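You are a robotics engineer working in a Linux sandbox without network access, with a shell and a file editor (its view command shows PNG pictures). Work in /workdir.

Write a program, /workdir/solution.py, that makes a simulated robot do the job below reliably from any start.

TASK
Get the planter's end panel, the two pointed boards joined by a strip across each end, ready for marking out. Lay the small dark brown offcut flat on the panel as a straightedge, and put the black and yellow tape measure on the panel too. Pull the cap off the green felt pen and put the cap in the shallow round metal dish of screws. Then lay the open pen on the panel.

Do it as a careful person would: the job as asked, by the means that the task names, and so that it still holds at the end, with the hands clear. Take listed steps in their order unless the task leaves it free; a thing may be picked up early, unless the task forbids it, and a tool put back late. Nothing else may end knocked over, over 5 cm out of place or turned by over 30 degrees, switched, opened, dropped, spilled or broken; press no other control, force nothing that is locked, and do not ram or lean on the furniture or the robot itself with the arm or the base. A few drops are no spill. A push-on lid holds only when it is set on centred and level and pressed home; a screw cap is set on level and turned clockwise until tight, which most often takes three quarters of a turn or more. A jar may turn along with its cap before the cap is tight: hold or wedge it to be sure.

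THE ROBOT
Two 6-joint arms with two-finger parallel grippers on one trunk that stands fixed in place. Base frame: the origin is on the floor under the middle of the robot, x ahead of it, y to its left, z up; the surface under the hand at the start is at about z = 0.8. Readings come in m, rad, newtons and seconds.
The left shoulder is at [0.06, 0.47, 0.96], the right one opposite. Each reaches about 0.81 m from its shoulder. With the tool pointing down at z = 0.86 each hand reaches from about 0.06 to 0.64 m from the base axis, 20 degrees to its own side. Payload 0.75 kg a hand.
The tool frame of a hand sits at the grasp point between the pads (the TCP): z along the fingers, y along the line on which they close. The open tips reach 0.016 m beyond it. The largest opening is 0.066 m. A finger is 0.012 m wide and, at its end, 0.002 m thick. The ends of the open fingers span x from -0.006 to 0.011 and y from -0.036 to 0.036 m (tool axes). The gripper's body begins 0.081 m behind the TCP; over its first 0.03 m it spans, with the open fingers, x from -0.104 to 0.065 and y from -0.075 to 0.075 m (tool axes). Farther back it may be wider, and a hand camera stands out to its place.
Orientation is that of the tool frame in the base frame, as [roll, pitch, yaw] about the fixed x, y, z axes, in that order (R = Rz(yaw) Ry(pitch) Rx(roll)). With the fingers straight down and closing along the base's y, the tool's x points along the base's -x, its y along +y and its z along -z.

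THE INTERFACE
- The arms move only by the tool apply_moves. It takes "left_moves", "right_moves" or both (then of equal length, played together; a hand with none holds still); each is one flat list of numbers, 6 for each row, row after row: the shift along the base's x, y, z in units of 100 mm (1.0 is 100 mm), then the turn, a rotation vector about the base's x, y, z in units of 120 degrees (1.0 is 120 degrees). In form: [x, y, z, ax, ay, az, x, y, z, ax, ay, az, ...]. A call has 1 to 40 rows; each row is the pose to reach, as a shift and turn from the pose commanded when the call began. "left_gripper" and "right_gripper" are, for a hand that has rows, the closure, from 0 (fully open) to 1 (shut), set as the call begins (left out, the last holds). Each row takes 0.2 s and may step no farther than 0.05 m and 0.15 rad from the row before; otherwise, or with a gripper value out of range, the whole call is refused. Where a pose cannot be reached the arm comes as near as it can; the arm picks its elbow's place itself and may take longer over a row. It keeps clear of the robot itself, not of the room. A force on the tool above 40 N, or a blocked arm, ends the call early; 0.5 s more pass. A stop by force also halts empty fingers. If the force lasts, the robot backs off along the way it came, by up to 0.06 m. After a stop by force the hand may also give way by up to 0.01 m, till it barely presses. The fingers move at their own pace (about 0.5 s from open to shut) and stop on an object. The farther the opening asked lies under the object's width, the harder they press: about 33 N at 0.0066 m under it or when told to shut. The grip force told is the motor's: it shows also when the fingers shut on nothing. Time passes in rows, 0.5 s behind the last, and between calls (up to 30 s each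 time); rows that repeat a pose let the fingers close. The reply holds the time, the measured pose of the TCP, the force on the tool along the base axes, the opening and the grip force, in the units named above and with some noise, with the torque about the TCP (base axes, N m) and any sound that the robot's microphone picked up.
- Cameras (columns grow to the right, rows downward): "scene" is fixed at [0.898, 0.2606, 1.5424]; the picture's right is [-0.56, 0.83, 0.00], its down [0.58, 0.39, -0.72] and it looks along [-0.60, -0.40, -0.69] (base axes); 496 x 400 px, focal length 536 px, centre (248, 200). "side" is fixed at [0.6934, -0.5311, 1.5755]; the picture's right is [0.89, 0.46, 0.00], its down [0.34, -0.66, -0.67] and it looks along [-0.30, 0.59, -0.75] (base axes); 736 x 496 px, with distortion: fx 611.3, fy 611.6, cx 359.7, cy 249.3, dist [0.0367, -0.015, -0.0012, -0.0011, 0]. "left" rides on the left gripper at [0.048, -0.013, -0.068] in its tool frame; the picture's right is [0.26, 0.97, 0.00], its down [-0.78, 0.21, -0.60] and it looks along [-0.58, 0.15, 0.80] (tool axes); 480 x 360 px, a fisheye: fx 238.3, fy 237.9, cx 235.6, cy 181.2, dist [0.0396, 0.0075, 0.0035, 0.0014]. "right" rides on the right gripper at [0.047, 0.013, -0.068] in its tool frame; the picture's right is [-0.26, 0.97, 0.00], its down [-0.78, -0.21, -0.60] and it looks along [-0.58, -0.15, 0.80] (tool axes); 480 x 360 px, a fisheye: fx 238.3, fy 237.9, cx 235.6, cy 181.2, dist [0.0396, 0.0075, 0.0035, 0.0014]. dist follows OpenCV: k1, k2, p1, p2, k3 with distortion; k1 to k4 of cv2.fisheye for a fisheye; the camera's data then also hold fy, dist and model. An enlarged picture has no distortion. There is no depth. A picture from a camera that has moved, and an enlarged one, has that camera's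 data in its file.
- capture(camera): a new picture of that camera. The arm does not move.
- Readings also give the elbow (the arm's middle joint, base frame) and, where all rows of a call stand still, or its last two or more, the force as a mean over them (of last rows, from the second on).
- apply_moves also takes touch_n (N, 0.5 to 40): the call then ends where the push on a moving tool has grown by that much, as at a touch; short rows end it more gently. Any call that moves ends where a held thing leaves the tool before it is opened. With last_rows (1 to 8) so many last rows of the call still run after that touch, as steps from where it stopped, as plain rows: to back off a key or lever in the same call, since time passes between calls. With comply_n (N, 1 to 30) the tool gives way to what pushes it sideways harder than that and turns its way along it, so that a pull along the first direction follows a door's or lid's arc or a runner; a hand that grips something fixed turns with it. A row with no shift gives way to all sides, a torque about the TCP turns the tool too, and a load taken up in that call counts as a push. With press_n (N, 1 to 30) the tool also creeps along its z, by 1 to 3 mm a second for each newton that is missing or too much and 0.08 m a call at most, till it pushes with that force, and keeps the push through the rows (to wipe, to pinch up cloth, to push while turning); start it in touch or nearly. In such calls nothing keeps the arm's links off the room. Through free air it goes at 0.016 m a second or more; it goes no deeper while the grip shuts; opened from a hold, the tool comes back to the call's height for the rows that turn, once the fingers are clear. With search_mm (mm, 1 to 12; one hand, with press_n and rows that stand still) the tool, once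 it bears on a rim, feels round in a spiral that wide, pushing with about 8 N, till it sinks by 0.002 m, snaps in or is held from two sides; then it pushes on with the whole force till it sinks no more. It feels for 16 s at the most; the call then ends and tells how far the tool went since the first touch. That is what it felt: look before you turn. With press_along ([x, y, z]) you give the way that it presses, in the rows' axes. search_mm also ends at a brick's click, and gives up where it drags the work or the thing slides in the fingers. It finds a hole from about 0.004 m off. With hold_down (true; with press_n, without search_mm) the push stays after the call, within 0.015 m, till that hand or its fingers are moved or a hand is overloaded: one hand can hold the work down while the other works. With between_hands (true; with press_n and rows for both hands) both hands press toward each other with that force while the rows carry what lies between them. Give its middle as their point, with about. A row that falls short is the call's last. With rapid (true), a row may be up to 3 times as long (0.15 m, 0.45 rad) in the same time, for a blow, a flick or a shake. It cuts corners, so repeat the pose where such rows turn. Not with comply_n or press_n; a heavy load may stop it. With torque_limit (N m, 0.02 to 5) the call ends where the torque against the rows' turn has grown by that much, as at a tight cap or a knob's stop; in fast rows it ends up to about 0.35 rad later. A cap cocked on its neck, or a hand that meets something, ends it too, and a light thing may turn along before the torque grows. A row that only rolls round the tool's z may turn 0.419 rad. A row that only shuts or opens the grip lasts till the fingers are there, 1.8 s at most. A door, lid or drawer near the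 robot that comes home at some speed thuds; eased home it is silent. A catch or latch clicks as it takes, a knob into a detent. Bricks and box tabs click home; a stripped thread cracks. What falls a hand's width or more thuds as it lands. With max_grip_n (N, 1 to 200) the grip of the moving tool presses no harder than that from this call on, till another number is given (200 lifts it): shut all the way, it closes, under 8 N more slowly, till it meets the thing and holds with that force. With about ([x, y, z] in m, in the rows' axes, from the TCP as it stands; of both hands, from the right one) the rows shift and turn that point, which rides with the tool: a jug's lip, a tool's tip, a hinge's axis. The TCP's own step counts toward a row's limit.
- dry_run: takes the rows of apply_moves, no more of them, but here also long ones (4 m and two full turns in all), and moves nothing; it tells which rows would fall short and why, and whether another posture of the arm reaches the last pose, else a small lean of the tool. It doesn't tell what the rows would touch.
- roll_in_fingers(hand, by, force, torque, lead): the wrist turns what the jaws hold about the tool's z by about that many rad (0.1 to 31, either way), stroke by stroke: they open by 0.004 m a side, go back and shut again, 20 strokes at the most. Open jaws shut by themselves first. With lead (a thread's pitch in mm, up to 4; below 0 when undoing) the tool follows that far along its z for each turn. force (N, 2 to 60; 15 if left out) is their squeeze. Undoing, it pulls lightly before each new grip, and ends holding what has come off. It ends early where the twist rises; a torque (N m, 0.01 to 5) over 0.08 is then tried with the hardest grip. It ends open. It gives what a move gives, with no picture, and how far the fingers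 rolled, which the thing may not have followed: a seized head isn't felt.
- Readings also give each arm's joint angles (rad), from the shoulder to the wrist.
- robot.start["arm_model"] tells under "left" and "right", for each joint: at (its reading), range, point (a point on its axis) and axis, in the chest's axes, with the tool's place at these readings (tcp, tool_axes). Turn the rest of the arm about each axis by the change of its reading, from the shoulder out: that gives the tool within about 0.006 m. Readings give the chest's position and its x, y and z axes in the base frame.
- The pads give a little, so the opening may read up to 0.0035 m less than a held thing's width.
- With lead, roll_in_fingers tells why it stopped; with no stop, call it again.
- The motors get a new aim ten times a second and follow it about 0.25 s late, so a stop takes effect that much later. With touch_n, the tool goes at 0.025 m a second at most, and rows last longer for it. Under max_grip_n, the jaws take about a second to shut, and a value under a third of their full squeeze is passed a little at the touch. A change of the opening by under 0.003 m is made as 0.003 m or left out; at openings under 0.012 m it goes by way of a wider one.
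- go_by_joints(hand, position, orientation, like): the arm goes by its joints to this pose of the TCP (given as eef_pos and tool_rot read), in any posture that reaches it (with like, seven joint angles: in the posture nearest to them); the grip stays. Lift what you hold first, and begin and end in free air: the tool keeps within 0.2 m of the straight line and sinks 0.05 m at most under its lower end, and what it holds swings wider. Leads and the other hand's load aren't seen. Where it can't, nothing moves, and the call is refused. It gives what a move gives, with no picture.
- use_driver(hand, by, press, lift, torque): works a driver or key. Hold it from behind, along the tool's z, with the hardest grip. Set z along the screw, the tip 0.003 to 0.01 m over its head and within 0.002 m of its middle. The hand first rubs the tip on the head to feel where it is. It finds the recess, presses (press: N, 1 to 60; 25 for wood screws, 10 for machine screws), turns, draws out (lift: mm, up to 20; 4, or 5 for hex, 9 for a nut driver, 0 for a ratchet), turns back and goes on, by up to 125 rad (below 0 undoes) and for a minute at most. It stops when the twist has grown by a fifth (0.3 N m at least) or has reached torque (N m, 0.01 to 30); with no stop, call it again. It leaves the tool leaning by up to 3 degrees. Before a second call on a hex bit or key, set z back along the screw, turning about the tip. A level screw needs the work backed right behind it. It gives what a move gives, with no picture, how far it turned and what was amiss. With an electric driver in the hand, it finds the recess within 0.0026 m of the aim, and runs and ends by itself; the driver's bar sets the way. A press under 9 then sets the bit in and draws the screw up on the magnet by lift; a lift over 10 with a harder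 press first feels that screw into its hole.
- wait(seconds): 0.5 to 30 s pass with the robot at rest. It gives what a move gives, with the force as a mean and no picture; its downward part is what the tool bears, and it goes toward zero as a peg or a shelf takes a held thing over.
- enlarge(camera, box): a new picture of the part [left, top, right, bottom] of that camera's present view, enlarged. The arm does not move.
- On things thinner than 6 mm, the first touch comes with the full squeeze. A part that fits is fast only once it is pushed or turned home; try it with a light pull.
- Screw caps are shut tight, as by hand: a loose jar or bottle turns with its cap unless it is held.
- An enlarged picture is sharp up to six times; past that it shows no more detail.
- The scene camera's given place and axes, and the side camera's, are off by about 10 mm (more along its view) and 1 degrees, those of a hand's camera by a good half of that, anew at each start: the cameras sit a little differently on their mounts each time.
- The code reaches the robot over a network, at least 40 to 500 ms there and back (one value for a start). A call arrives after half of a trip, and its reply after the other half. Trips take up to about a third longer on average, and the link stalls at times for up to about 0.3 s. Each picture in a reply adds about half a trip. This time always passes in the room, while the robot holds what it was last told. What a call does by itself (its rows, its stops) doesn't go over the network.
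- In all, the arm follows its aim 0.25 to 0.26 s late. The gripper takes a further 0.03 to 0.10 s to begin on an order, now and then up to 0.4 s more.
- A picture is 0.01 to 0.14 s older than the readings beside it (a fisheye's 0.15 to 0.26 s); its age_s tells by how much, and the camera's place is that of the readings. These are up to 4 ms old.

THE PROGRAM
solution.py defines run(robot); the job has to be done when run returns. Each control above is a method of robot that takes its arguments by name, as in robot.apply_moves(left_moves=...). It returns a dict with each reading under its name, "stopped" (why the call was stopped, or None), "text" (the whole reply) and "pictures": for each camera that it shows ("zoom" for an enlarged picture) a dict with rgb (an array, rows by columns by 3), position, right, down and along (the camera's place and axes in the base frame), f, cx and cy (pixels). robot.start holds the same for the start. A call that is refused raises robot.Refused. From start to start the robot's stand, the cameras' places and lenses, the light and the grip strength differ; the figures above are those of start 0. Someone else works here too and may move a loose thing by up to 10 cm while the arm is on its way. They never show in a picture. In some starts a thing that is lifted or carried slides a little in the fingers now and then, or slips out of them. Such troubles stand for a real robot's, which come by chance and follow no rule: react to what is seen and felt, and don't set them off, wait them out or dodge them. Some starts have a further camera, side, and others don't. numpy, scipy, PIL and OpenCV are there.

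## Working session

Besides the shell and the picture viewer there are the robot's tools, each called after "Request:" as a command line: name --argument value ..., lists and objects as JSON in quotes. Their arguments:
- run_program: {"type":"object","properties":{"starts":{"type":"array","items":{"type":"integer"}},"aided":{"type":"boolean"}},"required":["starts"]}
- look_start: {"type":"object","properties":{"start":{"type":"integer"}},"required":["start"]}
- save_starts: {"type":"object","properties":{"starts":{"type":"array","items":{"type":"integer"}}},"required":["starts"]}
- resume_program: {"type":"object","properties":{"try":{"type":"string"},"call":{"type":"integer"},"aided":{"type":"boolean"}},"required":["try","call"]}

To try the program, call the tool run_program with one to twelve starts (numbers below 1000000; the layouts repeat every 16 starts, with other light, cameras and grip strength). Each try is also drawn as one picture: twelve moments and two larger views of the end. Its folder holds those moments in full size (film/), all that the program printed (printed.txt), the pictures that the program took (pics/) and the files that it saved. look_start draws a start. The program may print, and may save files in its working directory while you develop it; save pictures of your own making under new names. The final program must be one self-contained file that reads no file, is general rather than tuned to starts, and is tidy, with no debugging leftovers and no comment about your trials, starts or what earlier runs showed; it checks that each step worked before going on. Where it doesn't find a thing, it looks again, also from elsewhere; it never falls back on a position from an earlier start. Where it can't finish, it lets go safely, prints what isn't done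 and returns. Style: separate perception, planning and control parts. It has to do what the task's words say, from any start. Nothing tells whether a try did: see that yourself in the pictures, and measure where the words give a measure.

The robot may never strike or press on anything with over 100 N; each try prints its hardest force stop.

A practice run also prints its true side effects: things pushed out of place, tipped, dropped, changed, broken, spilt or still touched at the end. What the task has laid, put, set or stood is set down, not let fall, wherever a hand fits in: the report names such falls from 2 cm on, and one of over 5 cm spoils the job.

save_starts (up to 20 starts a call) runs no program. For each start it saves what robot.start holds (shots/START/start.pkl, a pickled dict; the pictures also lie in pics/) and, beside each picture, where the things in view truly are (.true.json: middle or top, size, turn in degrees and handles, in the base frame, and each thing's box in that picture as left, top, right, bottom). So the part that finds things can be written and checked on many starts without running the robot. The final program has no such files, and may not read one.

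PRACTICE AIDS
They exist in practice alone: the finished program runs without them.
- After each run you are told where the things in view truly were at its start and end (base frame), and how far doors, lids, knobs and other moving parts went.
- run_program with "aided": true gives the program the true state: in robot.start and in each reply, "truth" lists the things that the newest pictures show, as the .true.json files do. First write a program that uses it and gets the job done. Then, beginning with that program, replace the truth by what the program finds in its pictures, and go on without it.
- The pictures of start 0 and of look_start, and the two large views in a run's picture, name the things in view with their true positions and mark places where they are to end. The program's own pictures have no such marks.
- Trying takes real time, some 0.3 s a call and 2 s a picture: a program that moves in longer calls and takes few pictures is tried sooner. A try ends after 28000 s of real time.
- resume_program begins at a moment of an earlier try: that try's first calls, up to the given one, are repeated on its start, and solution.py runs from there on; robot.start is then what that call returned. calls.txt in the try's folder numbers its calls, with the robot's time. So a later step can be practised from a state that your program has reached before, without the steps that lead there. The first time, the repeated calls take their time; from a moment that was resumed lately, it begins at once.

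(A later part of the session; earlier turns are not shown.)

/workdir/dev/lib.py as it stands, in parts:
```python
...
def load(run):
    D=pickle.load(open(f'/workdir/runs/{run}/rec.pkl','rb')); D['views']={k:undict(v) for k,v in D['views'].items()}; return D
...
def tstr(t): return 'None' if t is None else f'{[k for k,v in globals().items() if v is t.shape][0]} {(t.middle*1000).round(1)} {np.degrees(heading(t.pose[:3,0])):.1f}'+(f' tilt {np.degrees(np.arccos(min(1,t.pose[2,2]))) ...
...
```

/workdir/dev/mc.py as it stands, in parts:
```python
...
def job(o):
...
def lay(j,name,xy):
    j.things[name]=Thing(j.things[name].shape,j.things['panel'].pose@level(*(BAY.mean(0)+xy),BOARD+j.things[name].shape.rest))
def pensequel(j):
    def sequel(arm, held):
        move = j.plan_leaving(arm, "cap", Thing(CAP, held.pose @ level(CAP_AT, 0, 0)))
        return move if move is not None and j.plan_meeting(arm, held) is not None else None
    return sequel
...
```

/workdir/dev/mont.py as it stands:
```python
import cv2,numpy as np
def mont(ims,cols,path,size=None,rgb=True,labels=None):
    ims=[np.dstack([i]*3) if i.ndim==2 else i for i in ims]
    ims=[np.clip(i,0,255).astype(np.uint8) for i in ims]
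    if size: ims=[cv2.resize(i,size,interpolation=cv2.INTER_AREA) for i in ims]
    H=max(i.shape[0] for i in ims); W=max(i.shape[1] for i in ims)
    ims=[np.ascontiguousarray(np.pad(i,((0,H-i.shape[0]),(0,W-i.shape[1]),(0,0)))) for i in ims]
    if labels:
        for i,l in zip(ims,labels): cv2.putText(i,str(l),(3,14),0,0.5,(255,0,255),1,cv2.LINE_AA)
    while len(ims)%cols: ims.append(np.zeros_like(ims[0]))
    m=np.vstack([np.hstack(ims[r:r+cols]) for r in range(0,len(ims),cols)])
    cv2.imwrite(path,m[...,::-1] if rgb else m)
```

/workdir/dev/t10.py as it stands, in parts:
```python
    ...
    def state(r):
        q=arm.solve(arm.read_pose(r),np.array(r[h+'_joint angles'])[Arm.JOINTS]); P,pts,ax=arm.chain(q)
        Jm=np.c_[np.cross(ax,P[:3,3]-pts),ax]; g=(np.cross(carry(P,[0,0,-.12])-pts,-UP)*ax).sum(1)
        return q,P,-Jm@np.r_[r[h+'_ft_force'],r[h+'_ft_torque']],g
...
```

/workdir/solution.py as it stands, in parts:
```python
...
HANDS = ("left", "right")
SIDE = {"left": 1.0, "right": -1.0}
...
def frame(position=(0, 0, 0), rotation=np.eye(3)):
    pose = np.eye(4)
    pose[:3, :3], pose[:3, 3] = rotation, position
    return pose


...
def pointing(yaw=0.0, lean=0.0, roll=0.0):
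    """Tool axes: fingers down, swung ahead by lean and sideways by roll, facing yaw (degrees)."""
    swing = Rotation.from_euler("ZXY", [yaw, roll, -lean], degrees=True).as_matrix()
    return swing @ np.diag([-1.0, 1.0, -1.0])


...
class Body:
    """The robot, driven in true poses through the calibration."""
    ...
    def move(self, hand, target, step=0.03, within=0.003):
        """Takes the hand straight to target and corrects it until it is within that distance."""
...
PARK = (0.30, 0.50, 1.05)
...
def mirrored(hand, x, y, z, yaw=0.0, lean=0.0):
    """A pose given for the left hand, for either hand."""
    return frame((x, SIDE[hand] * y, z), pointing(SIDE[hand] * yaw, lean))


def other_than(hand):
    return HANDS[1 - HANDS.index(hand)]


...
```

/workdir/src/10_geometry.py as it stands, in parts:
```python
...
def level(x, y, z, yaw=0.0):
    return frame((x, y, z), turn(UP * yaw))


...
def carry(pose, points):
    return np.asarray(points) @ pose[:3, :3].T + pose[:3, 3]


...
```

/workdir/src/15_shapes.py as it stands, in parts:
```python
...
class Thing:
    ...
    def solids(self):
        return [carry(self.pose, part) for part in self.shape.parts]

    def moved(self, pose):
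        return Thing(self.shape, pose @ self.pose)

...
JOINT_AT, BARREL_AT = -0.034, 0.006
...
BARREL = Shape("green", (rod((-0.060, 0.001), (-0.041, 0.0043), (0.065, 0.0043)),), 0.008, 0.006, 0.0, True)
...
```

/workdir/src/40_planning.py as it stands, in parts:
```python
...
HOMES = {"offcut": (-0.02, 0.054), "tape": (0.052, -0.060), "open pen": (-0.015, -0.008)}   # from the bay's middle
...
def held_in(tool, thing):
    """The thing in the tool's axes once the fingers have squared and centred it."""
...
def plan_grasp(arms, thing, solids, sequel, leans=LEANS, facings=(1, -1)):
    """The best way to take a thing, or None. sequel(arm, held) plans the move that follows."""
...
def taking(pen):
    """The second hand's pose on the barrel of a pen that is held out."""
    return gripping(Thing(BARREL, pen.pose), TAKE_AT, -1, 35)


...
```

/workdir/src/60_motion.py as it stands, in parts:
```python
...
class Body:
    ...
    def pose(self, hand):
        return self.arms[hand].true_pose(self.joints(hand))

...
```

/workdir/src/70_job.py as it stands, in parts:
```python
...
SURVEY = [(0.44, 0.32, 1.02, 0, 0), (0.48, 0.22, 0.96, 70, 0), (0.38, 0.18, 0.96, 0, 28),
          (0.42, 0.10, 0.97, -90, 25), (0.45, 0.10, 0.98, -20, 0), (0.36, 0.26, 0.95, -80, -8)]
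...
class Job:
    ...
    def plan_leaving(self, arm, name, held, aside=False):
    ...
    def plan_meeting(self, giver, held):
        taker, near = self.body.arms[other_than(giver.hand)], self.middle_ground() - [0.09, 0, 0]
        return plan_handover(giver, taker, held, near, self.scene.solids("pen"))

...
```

```bash
cd /workdir/dev && cat > h4.py <<'E'
from lib import *
np.set_printoptions(precision=2,floatmode='fixed',sign=' ')
R=pickle.load(open('h2.pkl','rb'))
run,h,a,b=sys.argv[1],sys.argv[2],int(sys.argv[3]),int(sys.argv[4])
for r in R:
    if r['run']==run and r['h']==h and a<=r['i']<=b: print(r['i'],'%2d'%r['n'],'da',np.degrees(r['da']).clip(-9,9),'dq',np.degrees(r['dq']).clip(-9,9),'lead',np.degrees(r['lead']),'sl %.2f'%np.degrees(r['sl'][1]))
E
python h4.py 017_start11 right 168 206; python h4.py 017_start10 left 174 189
```

```text
168  2 da [ 0.00  0.00 -0.00 -0.00  0.00  0.00] dq [-0.01 -0.09  0.06 -0.05 -0.08 -0.06] lead [-0.80 -0.04 -0.75  0.54  0.46 -0.75] sl 0.57
169 19 da [ 9.00  9.00 -9.00  9.00 -9.00 -9.00] dq [ 9.00  9.00 -9.00  9.00 -9.00 -9.00] lead [-0.15  1.27 -1.00  0.84  0.45 -0.73] sl 0.86
170  5 da [ 3.02  9.00 -9.00  4.16  2.58 -8.81] dq [ 2.81  9.00 -9.00  4.27  2.26 -9.00] lead [ 0.06  1.24 -0.55  0.73  0.77 -0.44] sl 0.94
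171  2 da [ 0.17 -1.88  0.82  0.11 -0.31  0.12] dq [ 0.18 -0.01 -0.13  0.07  0.20  0.24] lead [ 0.05 -0.63  0.41  0.78  0.26 -0.56] sl 0.94
172  2 da [-0.15 -0.21  0.87  0.04 -0.40 -0.24] dq [ 0.02  0.05  0.43  0.02  0.13  0.02] lead [-0.12 -0.90  0.85  0.80 -0.27 -0.82] sl 0.94
175  4 da [-2.98  9.00 -9.00 -0.68  5.04 -0.43] dq [-2.80  9.00 -9.00 -0.47  4.49 -0.84] lead [-0.29  1.51 -0.49  0.58  0.31 -0.38] sl 0.98
178 10 da [ 1.82  9.00 -9.00 -0.33  0.23  0.84] dq [ 1.63  9.00 -9.00 -0.62  0.38  1.29] lead [-0.06  1.16  0.38  0.85 -0.01 -0.74] sl 1.01
179  2 da [-0.24 -2.06  0.95  0.39 -0.33 -0.56] dq [ 0.02  0.09 -0.07  0.06  0.10 -0.12] lead [-0.32 -1.00  1.41  1.18 -0.44 -1.18] sl 1.01
180  2 da [-0.07 -0.45  0.91  0.32 -0.33 -0.42] dq [-0.02 -0.14  1.19  0.31 -0.44 -0.41] lead [-0.37 -1.32  1.12  1.18 -0.33 -1.18] sl 1.01
181  2 da [-0.05 -0.36 -0.75  0.01  0.28 -0.01] dq [-0.04 -0.05 -0.18 -0.04  0.09 -0.08] lead [-0.37 -1.62  0.55  1.23 -0.14 -1.11] sl 1.01
182  2 da [-0.01 -0.28 -0.08  0.04 -0.01  0.24] dq [-0.03 -0.67 -0.09  0.25 -0.19 -0.07] lead [-0.35 -1.24  0.57  1.02  0.04 -0.80] sl 1.01
183  2 da [ 0.00  0.00 -0.00 -0.00  0.00  0.00] dq [-0.11 -0.03 -0.24  0.07  0.61 -0.03] lead [-0.24 -1.21  0.81  0.95 -0.57 -0.77] sl 1.01
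185  6 da [-0.00 -2.82 -4.32 -2.13  6.04  3.66] dq [-0.03 -2.50 -3.81 -2.10  5.50  3.48] lead [-0.23 -1.43  0.27  0.96  0.07 -0.64] sl 1.01
186 19 da [-9.00 -9.00  9.00 -9.00  9.00  9.00] dq [-9.00 -9.00  9.00 -9.00  9.00  9.00] lead [-1.10 -1.28  0.19  0.25  0.55 -0.87] sl 0.60
187  7 da [-9.00 -1.50 -4.89 -4.41  9.00 -3.75] dq [-9.00 -3.63 -3.78 -4.51  9.00 -3.49] lead [-1.05  0.75 -0.93  0.35  0.26 -1.13] sl 0.57
191  2 da [-0.00 -0.00 -0.00  0.00 -0.00 -0.00] dq [-0.11 -0.03 -0.03  0.00 -0.06 -0.11] lead [-0.92  0.74 -0.80  0.35  0.27 -1.00] sl 0.57
192 19 da [ 9.00  9.00 -9.00  9.00 -9.00 -9.00] dq [ 9.00  9.00 -9.00  9.00 -9.00 -9.00] lead [-0.22  1.37 -0.90  1.11  0.37 -1.09] sl 0.86
193  5 da [ 3.00  9.00 -9.00  4.39  2.99 -9.00] dq [ 2.89  9.00 -9.00  4.46  2.67 -9.00] lead [-0.12  1.54 -0.78  1.05  0.70 -0.99] sl 0.94
194  2 da [ 0.06 -0.37  0.81  0.15 -0.30 -0.21] dq [ 0.04  0.09 -0.17  0.23  0.10 -0.21] lead [-0.09  1.09  0.20  0.97  0.29 -1.00] sl 0.94
195  2 da [ 0.02 -1.52  0.65 -0.14 -0.17 -0.00] dq [-0.03 -0.06  0.67  0.25 -0.12 -0.85] lead [-0.04 -0.37  0.18  0.57  0.25 -0.16] sl 0.94
198  5 da [-3.06  9.00 -9.00 -0.95  5.76  0.60] dq [-2.80  9.00 -9.00 -1.13  5.35  0.70] lead [-0.30  1.50 -0.72  0.72  0.70 -0.22] sl 0.99
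201  9 da [ 1.29  9.00 -9.00 -0.29  1.54  0.78] dq [ 1.12  9.00 -9.00 -0.23  1.86  1.26] lead [-0.15  1.25  0.13  0.80  0.41 -0.82] sl 1.02
202  2 da [-0.24 -2.09  1.47  0.19 -0.58 -0.89] dq [-0.01  0.16  0.23  0.01  0.17 -0.78] lead [-0.39 -1.00  1.37  0.98 -0.34 -0.93] sl 1.02
203  2 da [-0.07 -0.77  1.10  0.18 -0.69 -0.09] dq [-0.08 -0.58  2.14  0.32 -1.35 -0.37] lead [-0.38 -1.20  0.33  0.84  0.32 -0.66] sl 1.01
204  2 da [ 0.12 -0.23 -0.99 -0.16  0.63  0.29] dq [-0.03 -0.00 -0.97 -0.19  0.83  0.37] lead [-0.23 -1.43  0.30  0.87  0.13 -0.74] sl 1.02
205  2 da [ 0.12 -0.20 -0.06  0.17 -0.30 -0.24] dq [ 0.11 -0.37  0.23 -0.15 -0.20  0.12] lead [-0.22 -1.26  0.01  1.19  0.03 -1.10] sl 1.02
206  2 da [ 0.00  0.00 -0.00 -0.00  0.00  0.00] dq [-0.08 -0.02 -0.15  0.05 -0.07 -0.10] lead [-0.13 -1.24  0.15  1.14  0.10 -1.00] sl 1.02
175 19 da [ 9.00  9.00 -3.74 -9.00 -9.00  9.00] dq [ 9.00  9.00 -2.73 -9.00 -9.00  9.00] lead [ 0.81  1.25 -1.28 -0.33  1.03  0.61] sl 0.69
176  8 da [ 8.22  9.00 -4.84 -9.00 -5.99  9.00] dq [ 8.23  9.00 -4.90 -9.00 -5.75  9.00] lead [ 0.79  1.32 -1.22 -0.46  0.80  0.32] sl 0.74
177  6 da [ 0.17  4.22  2.97 -2.41 -5.21  4.50] dq [ 0.12  4.10  2.18 -2.51 -5.36  4.59] lead [ 0.84  1.44 -0.44 -0.37  0.95  0.22] sl 0.74
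182  2 da [ 0.00  0.00 -0.00 -0.00  0.00  0.00] dq [ 0.03  0.08  0.02 -0.11  0.04 -0.06] lead [ 0.74  1.26 -0.43 -0.13  1.12  0.27] sl 0.74
183  5 da [-0.24  3.21  1.11 -1.37 -2.78  3.15] dq [-0.02  3.14  1.12 -1.35 -2.75  3.29] lead [ 0.52  1.32 -0.44 -0.16  1.09  0.12] sl 0.74
184  2 da [-0.01  0.53  0.11 -0.28 -0.51  0.49] dq [-0.02  0.48  0.17 -0.33 -0.56  0.41] lead [ 0.53  1.36 -0.49 -0.11  1.15  0.20] sl 0.74
185  2 da [ 0.17  0.57  0.09 -0.27 -0.47  0.49] dq [-0.02  0.61  0.06 -0.28 -0.48  0.59] lead [ 0.73  1.32 -0.47 -0.10  1.16  0.10] sl 0.74
186  2 da [ 0.07  0.59  0.10 -0.31 -0.52  0.55] dq [-0.00  0.58  0.04 -0.31 -0.50  0.65] lead [ 0.80  1.33 -0.41 -0.10  1.13 -0.01] sl 0.74
187  2 da [ 0.04  0.56  0.10 -0.29 -0.48  0.51] dq [ 0.09  0.68  0.06 -0.34 -0.34  0.52] lead [ 0.75  1.21 -0.37 -0.05  0.99 -0.02] sl 0.74
188  2 da [-0.24  0.43  0.10 -0.23 -0.48  0.39] dq [ 0.06  0.03  0.12 -0.38 -0.29  0.21] lead [ 0.45  1.61 -0.39  0.11  0.80  0.17] sl 0.74
```

```bash
cd /workdir/runs && grep -n -A32 'making way' 015_start19/log.txt | grep -v 'confirm \(PANEL\|DISH\|CARTON\|TAPE\|PEN\)' | cut -c1-200 | head -50; ls 016_start19; cat 016_start19/printed.txt | head -20
```

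```text
34:no hand can take the offcut as it lies; making way
35-[56] grip left [504. 100. 863.] yaw -90 lean 40  n=1 F=[-1.3, 0.8, 3.7] w=0.066 t=148.9
36-[58] move left [503. 100. 899.] yaw -90 lean 40 miss [-0.3 -0.1 -0.7] 0.3deg n=2 F=[11.0, -6.6, -5.9] w=0.066 t=152.4
37-[59] move left [557. 120. 885.] yaw -55 lean 40 miss [-0.3 -0.2  1.7] 0.2deg n=1 F=[13.5, -7.2, -1.1] w=0.066 t=156.7
40-  [63] #18 confirm OFFCUT 3 -> OFFCUT [557.8 119.5 810.5] yaw 90.6 pitch 0 c=0.80 d=0.5 s=0.77/1.7 0.0s
42-[64] grip left [557. 119. 885.] yaw -55 lean 40  n=1 F=[16.3, -7.4, -2.6] w=0.0 t=162.5
43-[66] move left [557. 121. 857.] yaw -55 lean 40 miss [-0.2  0.6 -1. ] 0.2deg n=2 F=[-15.6, 8.6, 1.7] w=0.0 t=165.9
44-[74] lower left [558. 120. 840.] yaw -55 lean 40 miss [ 1.  -0.2  2. ] 0.3deg n=10 F=[-0.6, 1.4, 10.1] w=0.0 t=177.1
45-[77] move left [537. 134. 882.] yaw -56 lean 42 miss [-2.2  1.1 -2.4] 0.5deg n=2 F=[-2.0, 1.2, -9.6] w=0.0 t=184.4
46-[78] move left [525. 191. 926.] yaw -70 lean 11 miss [ 0.3 -0.1  7.1] 0.8deg n=1 F=[-20.9, 12.0, -3.2] w=0.0 t=187.6
47-[79] grip left [525. 191. 926.] yaw -71 lean 11  n=1 F=[-4.6, 2.2, -1.0] w=0.066 t=190.2
48-[82] move left [497. 147. 927.] yaw -0 lean 1 miss [-0.2 -0.7  0.5] 1.3deg n=1 F=[-21.6, 17.9, -4.5] w=0.066 t=197.3
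49-  [86] #21 find offcut 4 -> OFFCUT [553.4 121.8 810.5] yaw 90.5 pitch -0 c=0.79 s=0.82/2.9 0.5s
53-  [86] #25 confirm OFFCUT 4 -> OFFCUT [553.4 121.8 810.5] yaw 90.5 pitch -0 c=0.79 d=0.0 s=0.79/2.9 0.0s
55:no hand can take the offcut as it lies; making way
56-[90] move left [552. 123. 881.] yaw -55 lean 40 miss [-0.9  0.3 -1.5] 0.3deg n=3 F=[-1.9, 0.6, -9.5] w=0.066 t=213.1
59-  [94] #31 confirm OFFCUT 3 -> OFFCUT [553.3 122.  810.5] yaw 90.6 pitch -0 c=0.79 d=0.4 s=0.77/1.7 0.0s
61-[95] grip left [554. 123. 885.] yaw -55 lean 40  n=1 F=[-0.5, 0.1, -7.6] w=0.0 t=218.9
62-[97] move left [552. 123. 857.] yaw -55 lean 40 miss [-0.9  0.3 -1. ] 0.3deg n=2 F=[-15.2, 9.8, 3.0] w=0.0 t=222.3
63-[105] lower left [554. 122. 840.] yaw -55 lean 40 miss [ 1.1 -0.8  1.7] 0.4deg n=10 F=[-1.2, -0.7, 10.5] w=0.0 t=233.4
64-[108] move left [533. 137. 883.] yaw -56 lean 42 miss [-2.7  1.8 -1.9] 0.7deg n=2 F=[3.8, -3.2, -7.7] w=0.0 t=240.7
65-[109] move left [528. 171. 935.] yaw -70 lean 1 miss [ 0.2 -2.4  8.3] 0.9deg n=1 F=[-25.6, 17.7, -6.5] w=0.0 t=244.7
66-[110] grip left [528. 171. 935.] yaw -70 lean 1  n=1 F=[-1.3, 1.5, -2.0] w=0.066 t=247.3
67-[113] move left [494. 150. 924.] yaw -0 lean 0 miss [ 0.7 -0.1 -2.6] 0.1deg n=1 F=[24.5, -18.9, 2.1] w=0.066 t=254.2
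68-  [117] #34 find offcut 4 -> OFFCUT [548.4 124.6 810.5] yaw 90.5 pitch -0 c=0.75 s=0.78/2.9 0.4s
72-  [117] #38 confirm OFFCUT 4 -> OFFCUT [548.4 124.6 810.5] yaw 90.5 pitch -0 c=0.75 d=0.0 s=0.75/2.9 0.0s
74-[119] move left [548. 125. 903.] yaw -90 lean 40 miss [-0.2  0.3  3. ] 0.5deg n=2 F=[14.6, -6.5, -1.0] w=0.066 t=266.2
75-[121] move left [549. 125. 863.] yaw -89 lean 40 miss [ 0.8  0.4 -2.5] 0.4deg n=2 F=[-22.7, 8.6, 2.3] w=0.066 t=269.8
78-  [125] #44 confirm OFFCUT 3 -> OFFCUT [548.4 125.3 810.5] yaw 90.2 pitch 0 c=0.75 d=0.8 s=0.80/1.7 0.0s
80-[126] grip left [550. 125. 864.] yaw -89 lean 40  n=1 F=[-14.6, 5.6, 1.8] w=0.066 t=275.2
81-[127] move left [549. 125. 839.] yaw -90 lean 40 miss [ 0.5  0.2 -2.4] 0.4deg n=1 F=[5.3, -0.5, 5.0] w=0.066 t=277.0
82-[129] lower left [546. 126. 819.] yaw -89 lean 40 miss [-2.1  0.4 -1.6] 0.8deg n=3 F=[-18.7, 8.9, 5.9] w=0.066 t=279.8
83-[130] grip left [549. 125. 819.] yaw -89 lean 40  n=1 F=[-17.3, 6.6, 4.4] w=0.049 t=281.8
84-[132] move left [547. 126. 840.] yaw -89 lean 40 miss [-1.1  0.5 -1.3] 0.3deg n=2 F=[-3.4, -0.1, -8.2] w=0.0391 t=285.2
85-the offcut has left the left hand; trying again
86-  !call 134 stopped in row 1 (left hand): the held thing left the tool; the commanded pose is now the measured one stopped in row 1 (left hand): the held thing left the tool; the commanded pose is 
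87-the left hand was stopped: stopped in row 1 (left hand): the held thing left the tool; the commanded pose is now the measured one; trying again
calls.txt
film
film.png
pics
printed.txt
solution.py
before [(' cap', [0.48, 0.222, 0.819], -89.0, 89), ('crew', [0.474, 0.249, 0.807], -12.0, 86), ('crew', [0.493, 0.249, 0.807], -12.0, 86), ('dish', [0.48, 0.25, 0.808], -90.0, 0), ('crew', [0.455, 0.249, 0.807], -12.0, 86), ('crew', [0.486, 0.251, 0.807], 168.0, 86), ('crew', [0.467, 0.251, 0.807], 168.0, 86), ('crew', [0.505, 0.251, 0.807], 168.0, 86)]
opened [(' cap', [0.479, 0.223, 0.809], -90.0, 90), ('crew', [0.493, 0.248, 0.807], -12.0, 86), ('crew', [0.474, 0.253, 0.807], 175.0, 86), ('dish', [0.48, 0.248, 0.808], -90.0, 0), ('crew', [0.455, 0.248, 0.807], -12.0, 86), ('crew', [0.485, 0.247, 0.807], 168.0, 86), ('crew', [0.464, 0.248, 0.807], 160.0, 86), ('crew', [0.504, 0.247, 0.807], 168.0, 86)]
```

```bash
cd /workdir && cat > dev/probe4.py <<'E'

def run(robot):
    b=Body(robot)
    for hand in HANDS:
        arm=b.arms[hand]; out=[]
        b.move(other_than(hand),mirrored(other_than(hand),*PARK),within=.03)
        for bearing,lean,z in ((-35,0,.98),(-45,35,.93)):
            for s in (.9,.93,.955,.975,.955,.93,.9,.975,.85):
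                axes=pointing(SIDE[hand]*bearing,lean); w=axes@arm.wrist; dz=z+w[2]-arm.shoulder[2]
                r=np.sqrt((s*arm.span)**2-dz**2); a=np.radians(SIDE[hand]*bearing)
                P=frame(arm.shoulder+[r*np.cos(a),r*np.sin(a),dz]-w,axes)
                try: b.move(hand,P,within=.03); out.append('%.0f'%np.linalg.norm(b.state[hand+'_ft_force']))
                except Failure as e: out.append('STOP' if 'force' in str(e) else str(e)[-12:])
            out.append('|')
        print(hand,' '.join(out))
E
cat src/[0-9]*.py dev/probe4.py > solution.py
```

```text
(no output)
```

Request:
run_program --starts '[11,25,18]'

```text
start 11: the program ran to its end; ended at 77 s after 39 calls; force stops 0; side effects: none; picture: runs/018_start11/film.png
truly, at the start (base frame, m): dark offcut middle [0.5, 0.15, 0.81], turned -90.0 degrees; planter end panel middle [0.52, -0.02, 0.819], turned 0.0 degrees; tape measure middle [0.44, -0.2, 0.827], turned 0.0 degrees; felt pen middle [0.32, 0.192, 0.804], turned -91.0 degrees; pen cap middle [0.261, 0.192, 0.805], turned -91.0 degrees; tape lock middle [0.478, -0.2, 0.833], slid to -0.0 (shut 0.0, open 0.008); tape hook middle [0.45, -0.2, 0.806], slid to -0.0 (shut 0.0, open 0.056); wood screw middle [0.455, 0.299, 0.807], turned -12.0 degrees; wood screw middle [0.474, 0.299, 0.807], turned -12.0 degrees; wood screw middle [0.467, 0.301, 0.807], turned 168.0 degrees; screw dish middle [0.48, 0.3, 0.808], turned -90.0 degrees; wood screw middle [0.493, 0.299, 0.807], turned -12.0 degrees; wood screw middle [0.486, 0.301, 0.807], turned 168.0 degrees; wood screw middle [0.505, 0.301, 0.807], turned 168.0 degrees; brown screw box left flap middle [0.648, 0.214, 0.91], turned to 6.0 degrees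 (shut 0.0, open 110.0); wood chip middle [0.628, -0.172, 0.801], turned -30.0 degrees
truly, at the end (base frame, m): dark offcut middle [0.5, 0.15, 0.81], turned -90.0 degrees; planter end panel middle [0.52, -0.02, 0.819], turned 0.0 degrees; tape measure middle [0.44, -0.2, 0.827], turned 0.0 degrees; felt pen middle [0.32, 0.192, 0.804], turned -91.0 degrees; tape lock middle [0.478, -0.2, 0.833], slid to -0.0 (shut 0.0, open 0.008); tape hook middle [0.45, -0.2, 0.806], slid to -0.0 (shut 0.0, open 0.056); wood chip middle [0.628, -0.172, 0.801], turned -30.0 degrees; brown screw box lock tab middle [0.703, 0.163, 0.912], turned to 22.0 degrees (shut -89.0, open 110.0); brown screw box left flap middle [0.648, 0.214, 0.91], turned to 6.0 degrees (shut 0.0, open 110.0); brown screw box middle [0.713, 0.192, 0.854], turned -18.0 degrees; pen cap middle [0.261, 0.192, 0.805], turned -91.0 degrees; wood screw middle [0.493, 0.299, 0.807], turned -12.0 degrees; wood screw middle [0.474, 0.299, 0.807], turned -12.0 degrees; brown screw box right flap middle [0.778, 0.17, 0.912], turned to 14.0 degrees (shut 0.0, open 110.0); wood screw middle [0.455, 0.299, 0.807], turned -12.0 degrees; wood screw middle [0.467, 0.301, 0.807], turned 168.0 degrees
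truly, parts that move: tape lock slides from 0 (shut) to 8 (open) mm: -0 at the start, -0 to -0 on the way, -0 at the end; tape hook slides from 0 (shut) to 56 (open) mm: -0 at the start, -0 to -0 on the way, -0 at the end; brown screw box left flap turns from 0 (shut) to 110 (open) degrees: 6 at the start, 6 to 6 on the way, 6 at the end; brown screw box lock tab turns from -89 (shut) to 110 (open) degrees: 22 at the start, 22 to 22 on the way, 22 at the end; brown screw box lid turns from 0 (shut) to 170 (open) degrees: 177.2 at the start, 177.2 to 177.2 on the way, 177.2 at the end; brown screw box right flap turns from 0 (shut) to 110 (open) degrees: 14 at the start, 14 to 14 on the way, 14 at the end
left 22 27 32 35 34 31 27 34 6 | 24 28 32 36 38 32 28 34 25 |
right 23 27 30 34 36 30 27 33 22 | 22 28 32 33 36 32 29 34 24 |

start 25: the program ran to its end; ended at 76 s after 40 calls; force stops 1, the hardest at 40 N; side effects: none; picture: runs/018_start25/film.png
truly, at the start (base frame, m): dark offcut middle [0.5, 0.1, 0.81], turned -90.0 degrees; planter end panel middle [0.52, -0.07, 0.819], turned 0.0 degrees; tape measure middle [0.44, -0.25, 0.827], turned 0.0 degrees; felt pen middle [0.32, 0.142, 0.804], turned -91.0 degrees; tape lock middle [0.478, -0.25, 0.833], slid to -0.0 (shut 0.0, open 0.008); tape hook middle [0.45, -0.25, 0.806], slid to -0.0 (shut 0.0, open 0.056)
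truly, at the end (base frame, m): dark offcut middle [0.5, 0.1, 0.81], turned -90.0 degrees; planter end panel middle [0.52, -0.07, 0.819], turned 0.0 degrees; tape measure middle [0.44, -0.25, 0.827], turned 0.0 degrees; felt pen middle [0.32, 0.142, 0.804], turned -91.0 degrees; tape lock middle [0.478, -0.25, 0.833], slid to -0.0 (shut 0.0, open 0.008); tape hook middle [0.45, -0.25, 0.806], slid to -0.0 (shut 0.0, open 0.056); brown screw box left flap middle [0.648, 0.164, 0.91], turned to 6.0 degrees (shut 0.0, open 110.0); brown screw box lock tab middle [0.703, 0.112, 0.912], turned to 22.0 degrees (shut -89.0, open 110.0); wood chip middle [0.727, 0.053, 0.801], turned -40.0 degrees; brown screw box middle [0.713, 0.142, 0.854], turned -18.0 degrees; wood screw middle [0.493, 0.249, 0.807], turned -12.0 degrees; wood screw middle [0.474, 0.249, 0.807], turned -12.0 degrees; wood screw middle [0.455, 0.249, 0.807], turned -12.0 degrees; screw dish middle [0.48, 0.25, 0.808], turned -90.0 degrees; wood screw middle [0.486, 0.251, 0.807], turned 168.0 degrees; wood screw middle [0.505, 0.251, 0.807], turned 168.0 degrees
truly, parts that move: tape lock slides from 0 (shut) to 8 (open) mm: -0 at the start, -0 to -0 on the way, -0 at the end; tape hook slides from 0 (shut) to 56 (open) mm: -0 at the start, -0 to -0 on the way, -0 at the end; brown screw box left flap turns from 0 (shut) to 110 (open) degrees: 6 at the start, 6 to 6 on the way, 6 at the end; brown screw box lid turns from 0 (shut) to 170 (open) degrees: 177.2 at the start, 177.2 to 177.2 on the way, 177.2 at the end; brown screw box lock tab turns from -89 (shut) to 110 (open) degrees: 22 at the start, 22 to 22 on the way, 22 at the end; brown screw box right flap turns from 0 (shut) to 110 (open)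 degrees: 14 at the start, 14 to 14 on the way, 14 at the end
left 26 30 33 37 37 32 23 36 13 | 24 30 33 39 STOP 33 30 38 26 |
right 26 30 32 37 37 33 28 37 25 | 25 30 34 38 39 34 31 37 26 |

start 18: the program ran to its end; ended at 69 s after 39 calls; force stops 0; side effects: none; picture: runs/018_start18/film.png
truly, at the start (base frame, m): dark offcut middle [0.5, 0.15, 0.81], turned -90.0 degrees; planter end panel middle [0.52, -0.02, 0.819], turned 0.0 degrees; tape measure middle [0.44, -0.2, 0.827], turned 0.0 degrees; felt pen middle [0.32, 0.192, 0.804], turned -91.0 degrees; pen cap middle [0.261, 0.192, 0.805], turned -91.0 degrees; tape lock middle [0.478, -0.2, 0.833], slid to -0.0 (shut 0.0, open 0.008); tape hook middle [0.45, -0.2, 0.806], slid to -0.0 (shut 0.0, open 0.056); wood screw middle [0.455, 0.299, 0.807], turned -12.0 degrees; wood screw middle [0.474, 0.299, 0.807], turned -12.0 degrees; wood screw middle [0.467, 0.301, 0.807], turned 168.0 degrees; screw dish middle [0.48, 0.3, 0.808], turned -90.0 degrees; wood screw middle [0.493, 0.299, 0.807], turned -12.0 degrees; wood screw middle [0.486, 0.301, 0.807], turned 168.0 degrees; wood screw middle [0.505, 0.301, 0.807], turned 168.0 degrees; brown screw box left flap middle [0.648, 0.214, 0.91], turned to 6.0 degrees (shut 0.0, open 110.0); wood chip middle [0.628, -0.172, 0.801], turned -30.0 degrees
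truly, at the end (base frame, m): dark offcut middle [0.5, 0.15, 0.81], turned -90.0 degrees; planter end panel middle [0.52, -0.02, 0.819], turned 0.0 degrees; tape measure middle [0.44, -0.2, 0.827], turned 0.0 degrees; felt pen middle [0.32, 0.192, 0.804], turned -91.0 degrees; tape lock middle [0.478, -0.2, 0.833], slid to -0.0 (shut 0.0, open 0.008); tape hook middle [0.45, -0.2, 0.806], slid to -0.0 (shut 0.0, open 0.056); wood chip middle [0.628, -0.172, 0.801], turned -30.0 degrees; brown screw box lock tab middle [0.703, 0.163, 0.912], turned to 22.0 degrees (shut -89.0, open 110.0); brown screw box left flap middle [0.648, 0.214, 0.91], turned to 6.0 degrees (shut 0.0, open 110.0); wood chip middle [0.727, 0.103, 0.801], turned -40.0 degrees; brown screw box middle [0.713, 0.192, 0.854], turned -18.0 degrees; pen cap middle [0.261, 0.192, 0.805], turned -91.0 degrees; wood screw middle [0.467, 0.301, 0.807], turned 168.0 degrees; wood screw middle [0.493, 0.299, 0.807], turned -12.0 degrees; brown screw box right flap middle [0.778, 0.17, 0.912], turned to 14.0 degrees (shut 0.0, open 110.0); wood screw middle [0.474, 0.299, 0.807], turned -12.0 degrees
truly, parts that move: tape lock slides from 0 (shut) to 8 (open) mm: -0 at the start, -0 to -0 on the way, -0 at the end; tape hook slides from 0 (shut) to 56 (open) mm: -0 at the start, -0 to -0 on the way, -0 at the end; brown screw box left flap turns from 0 (shut) to 110 (open) degrees: 6 at the start, 6 to 6 on the way, 6 at the end; brown screw box lock tab turns from -89 (shut) to 110 (open) degrees: 22 at the start, 22 to 22 on the way, 22 at the end; brown screw box lid turns from 0 (shut) to 170 (open) degrees: 177.2 at the start, 177.2 to 177.2 on the way, 177.2 at the end; brown screw box right flap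 turns from 0 (shut) to 110 (open) degrees: 14 at the start, 14 to 14 on the way, 14 at the end
left 23 26 30 33 33 29 26 22 22 | 11 27 32 34 35 31 27 22 24 |
right 26 29 32 36 36 30 28 35 24 | 10 30 33 37 37 31 29 36 24 |
```

```bash
cd /workdir/dev && cat > h5.py <<'E'
from mc import *
def st(arm,P): return np.linalg.norm(carry(P,arm.wrist)-arm.shoulder)/arm.span
for o in ((0,0),(.05,.05),(0,.05)):
    j=job(o); lay(j,'offcut',HOMES['offcut']); lay(j,'tape',HOMES['tape']); A=j.body.arms; t=j.things['pen']; t0=time.time()
    g=plan_grasp(list(A.values()),t,j.scene.solids('pen'),pensequel(j),leans=(25,32),facings=(1,))
    held=held_in(g.pose,t); give=j.plan_meeting(A[g.hand],held); pen=held.moved(give); take=taking(pen)
    ob=held_in(take,Thing(BARREL,pen.pose@level(BARREL_AT,0,0))); del j.things['pen']
    m=j.plan_leaving(A[other_than(g.hand)],'open pen',ob)
    print(o,g.hand,tstr(pen),'stretch giver %.3f taker %.3f'%(st(A[g.hand],give),st(A[other_than(g.hand)],take)),'place',m and (tstr(ob.moved(m.pose)),round(m.cost,1),'%.3f'%st(A[m.hand],m.pose)),'%.1fs'%(time.time()-t0))
print([ '%.3f'%st(A['left'],mirrored('left',*p)) for p in SURVEY])
E
python h5.py
```

```text
(0, 0) left PEN [410.  90. 842.] -90.0 stretch giver 0.689 taker 0.887 place ('BARREL [464.8 -76.3 825. ] 180.0', np.float64(0.1), '0.776') 6.4s
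(0.05, 0.05) left PEN [370. 110. 842.] -124.4 stretch giver 0.768 taker 0.834 place ('BARREL [514.8 -37.9 825. ] 180.0', np.float64(0.7), '0.875') 4.9s
(0, 0.05) left PEN [380. 170. 842.] -107.2 stretch giver 0.661 taker 0.932 place ('BARREL [464.8 -26.3 825. ] 180.0', np.float64(0.2), '0.847') 5.1s
['0.799', '0.871', '0.673', '0.822', '0.959', '0.709']
```

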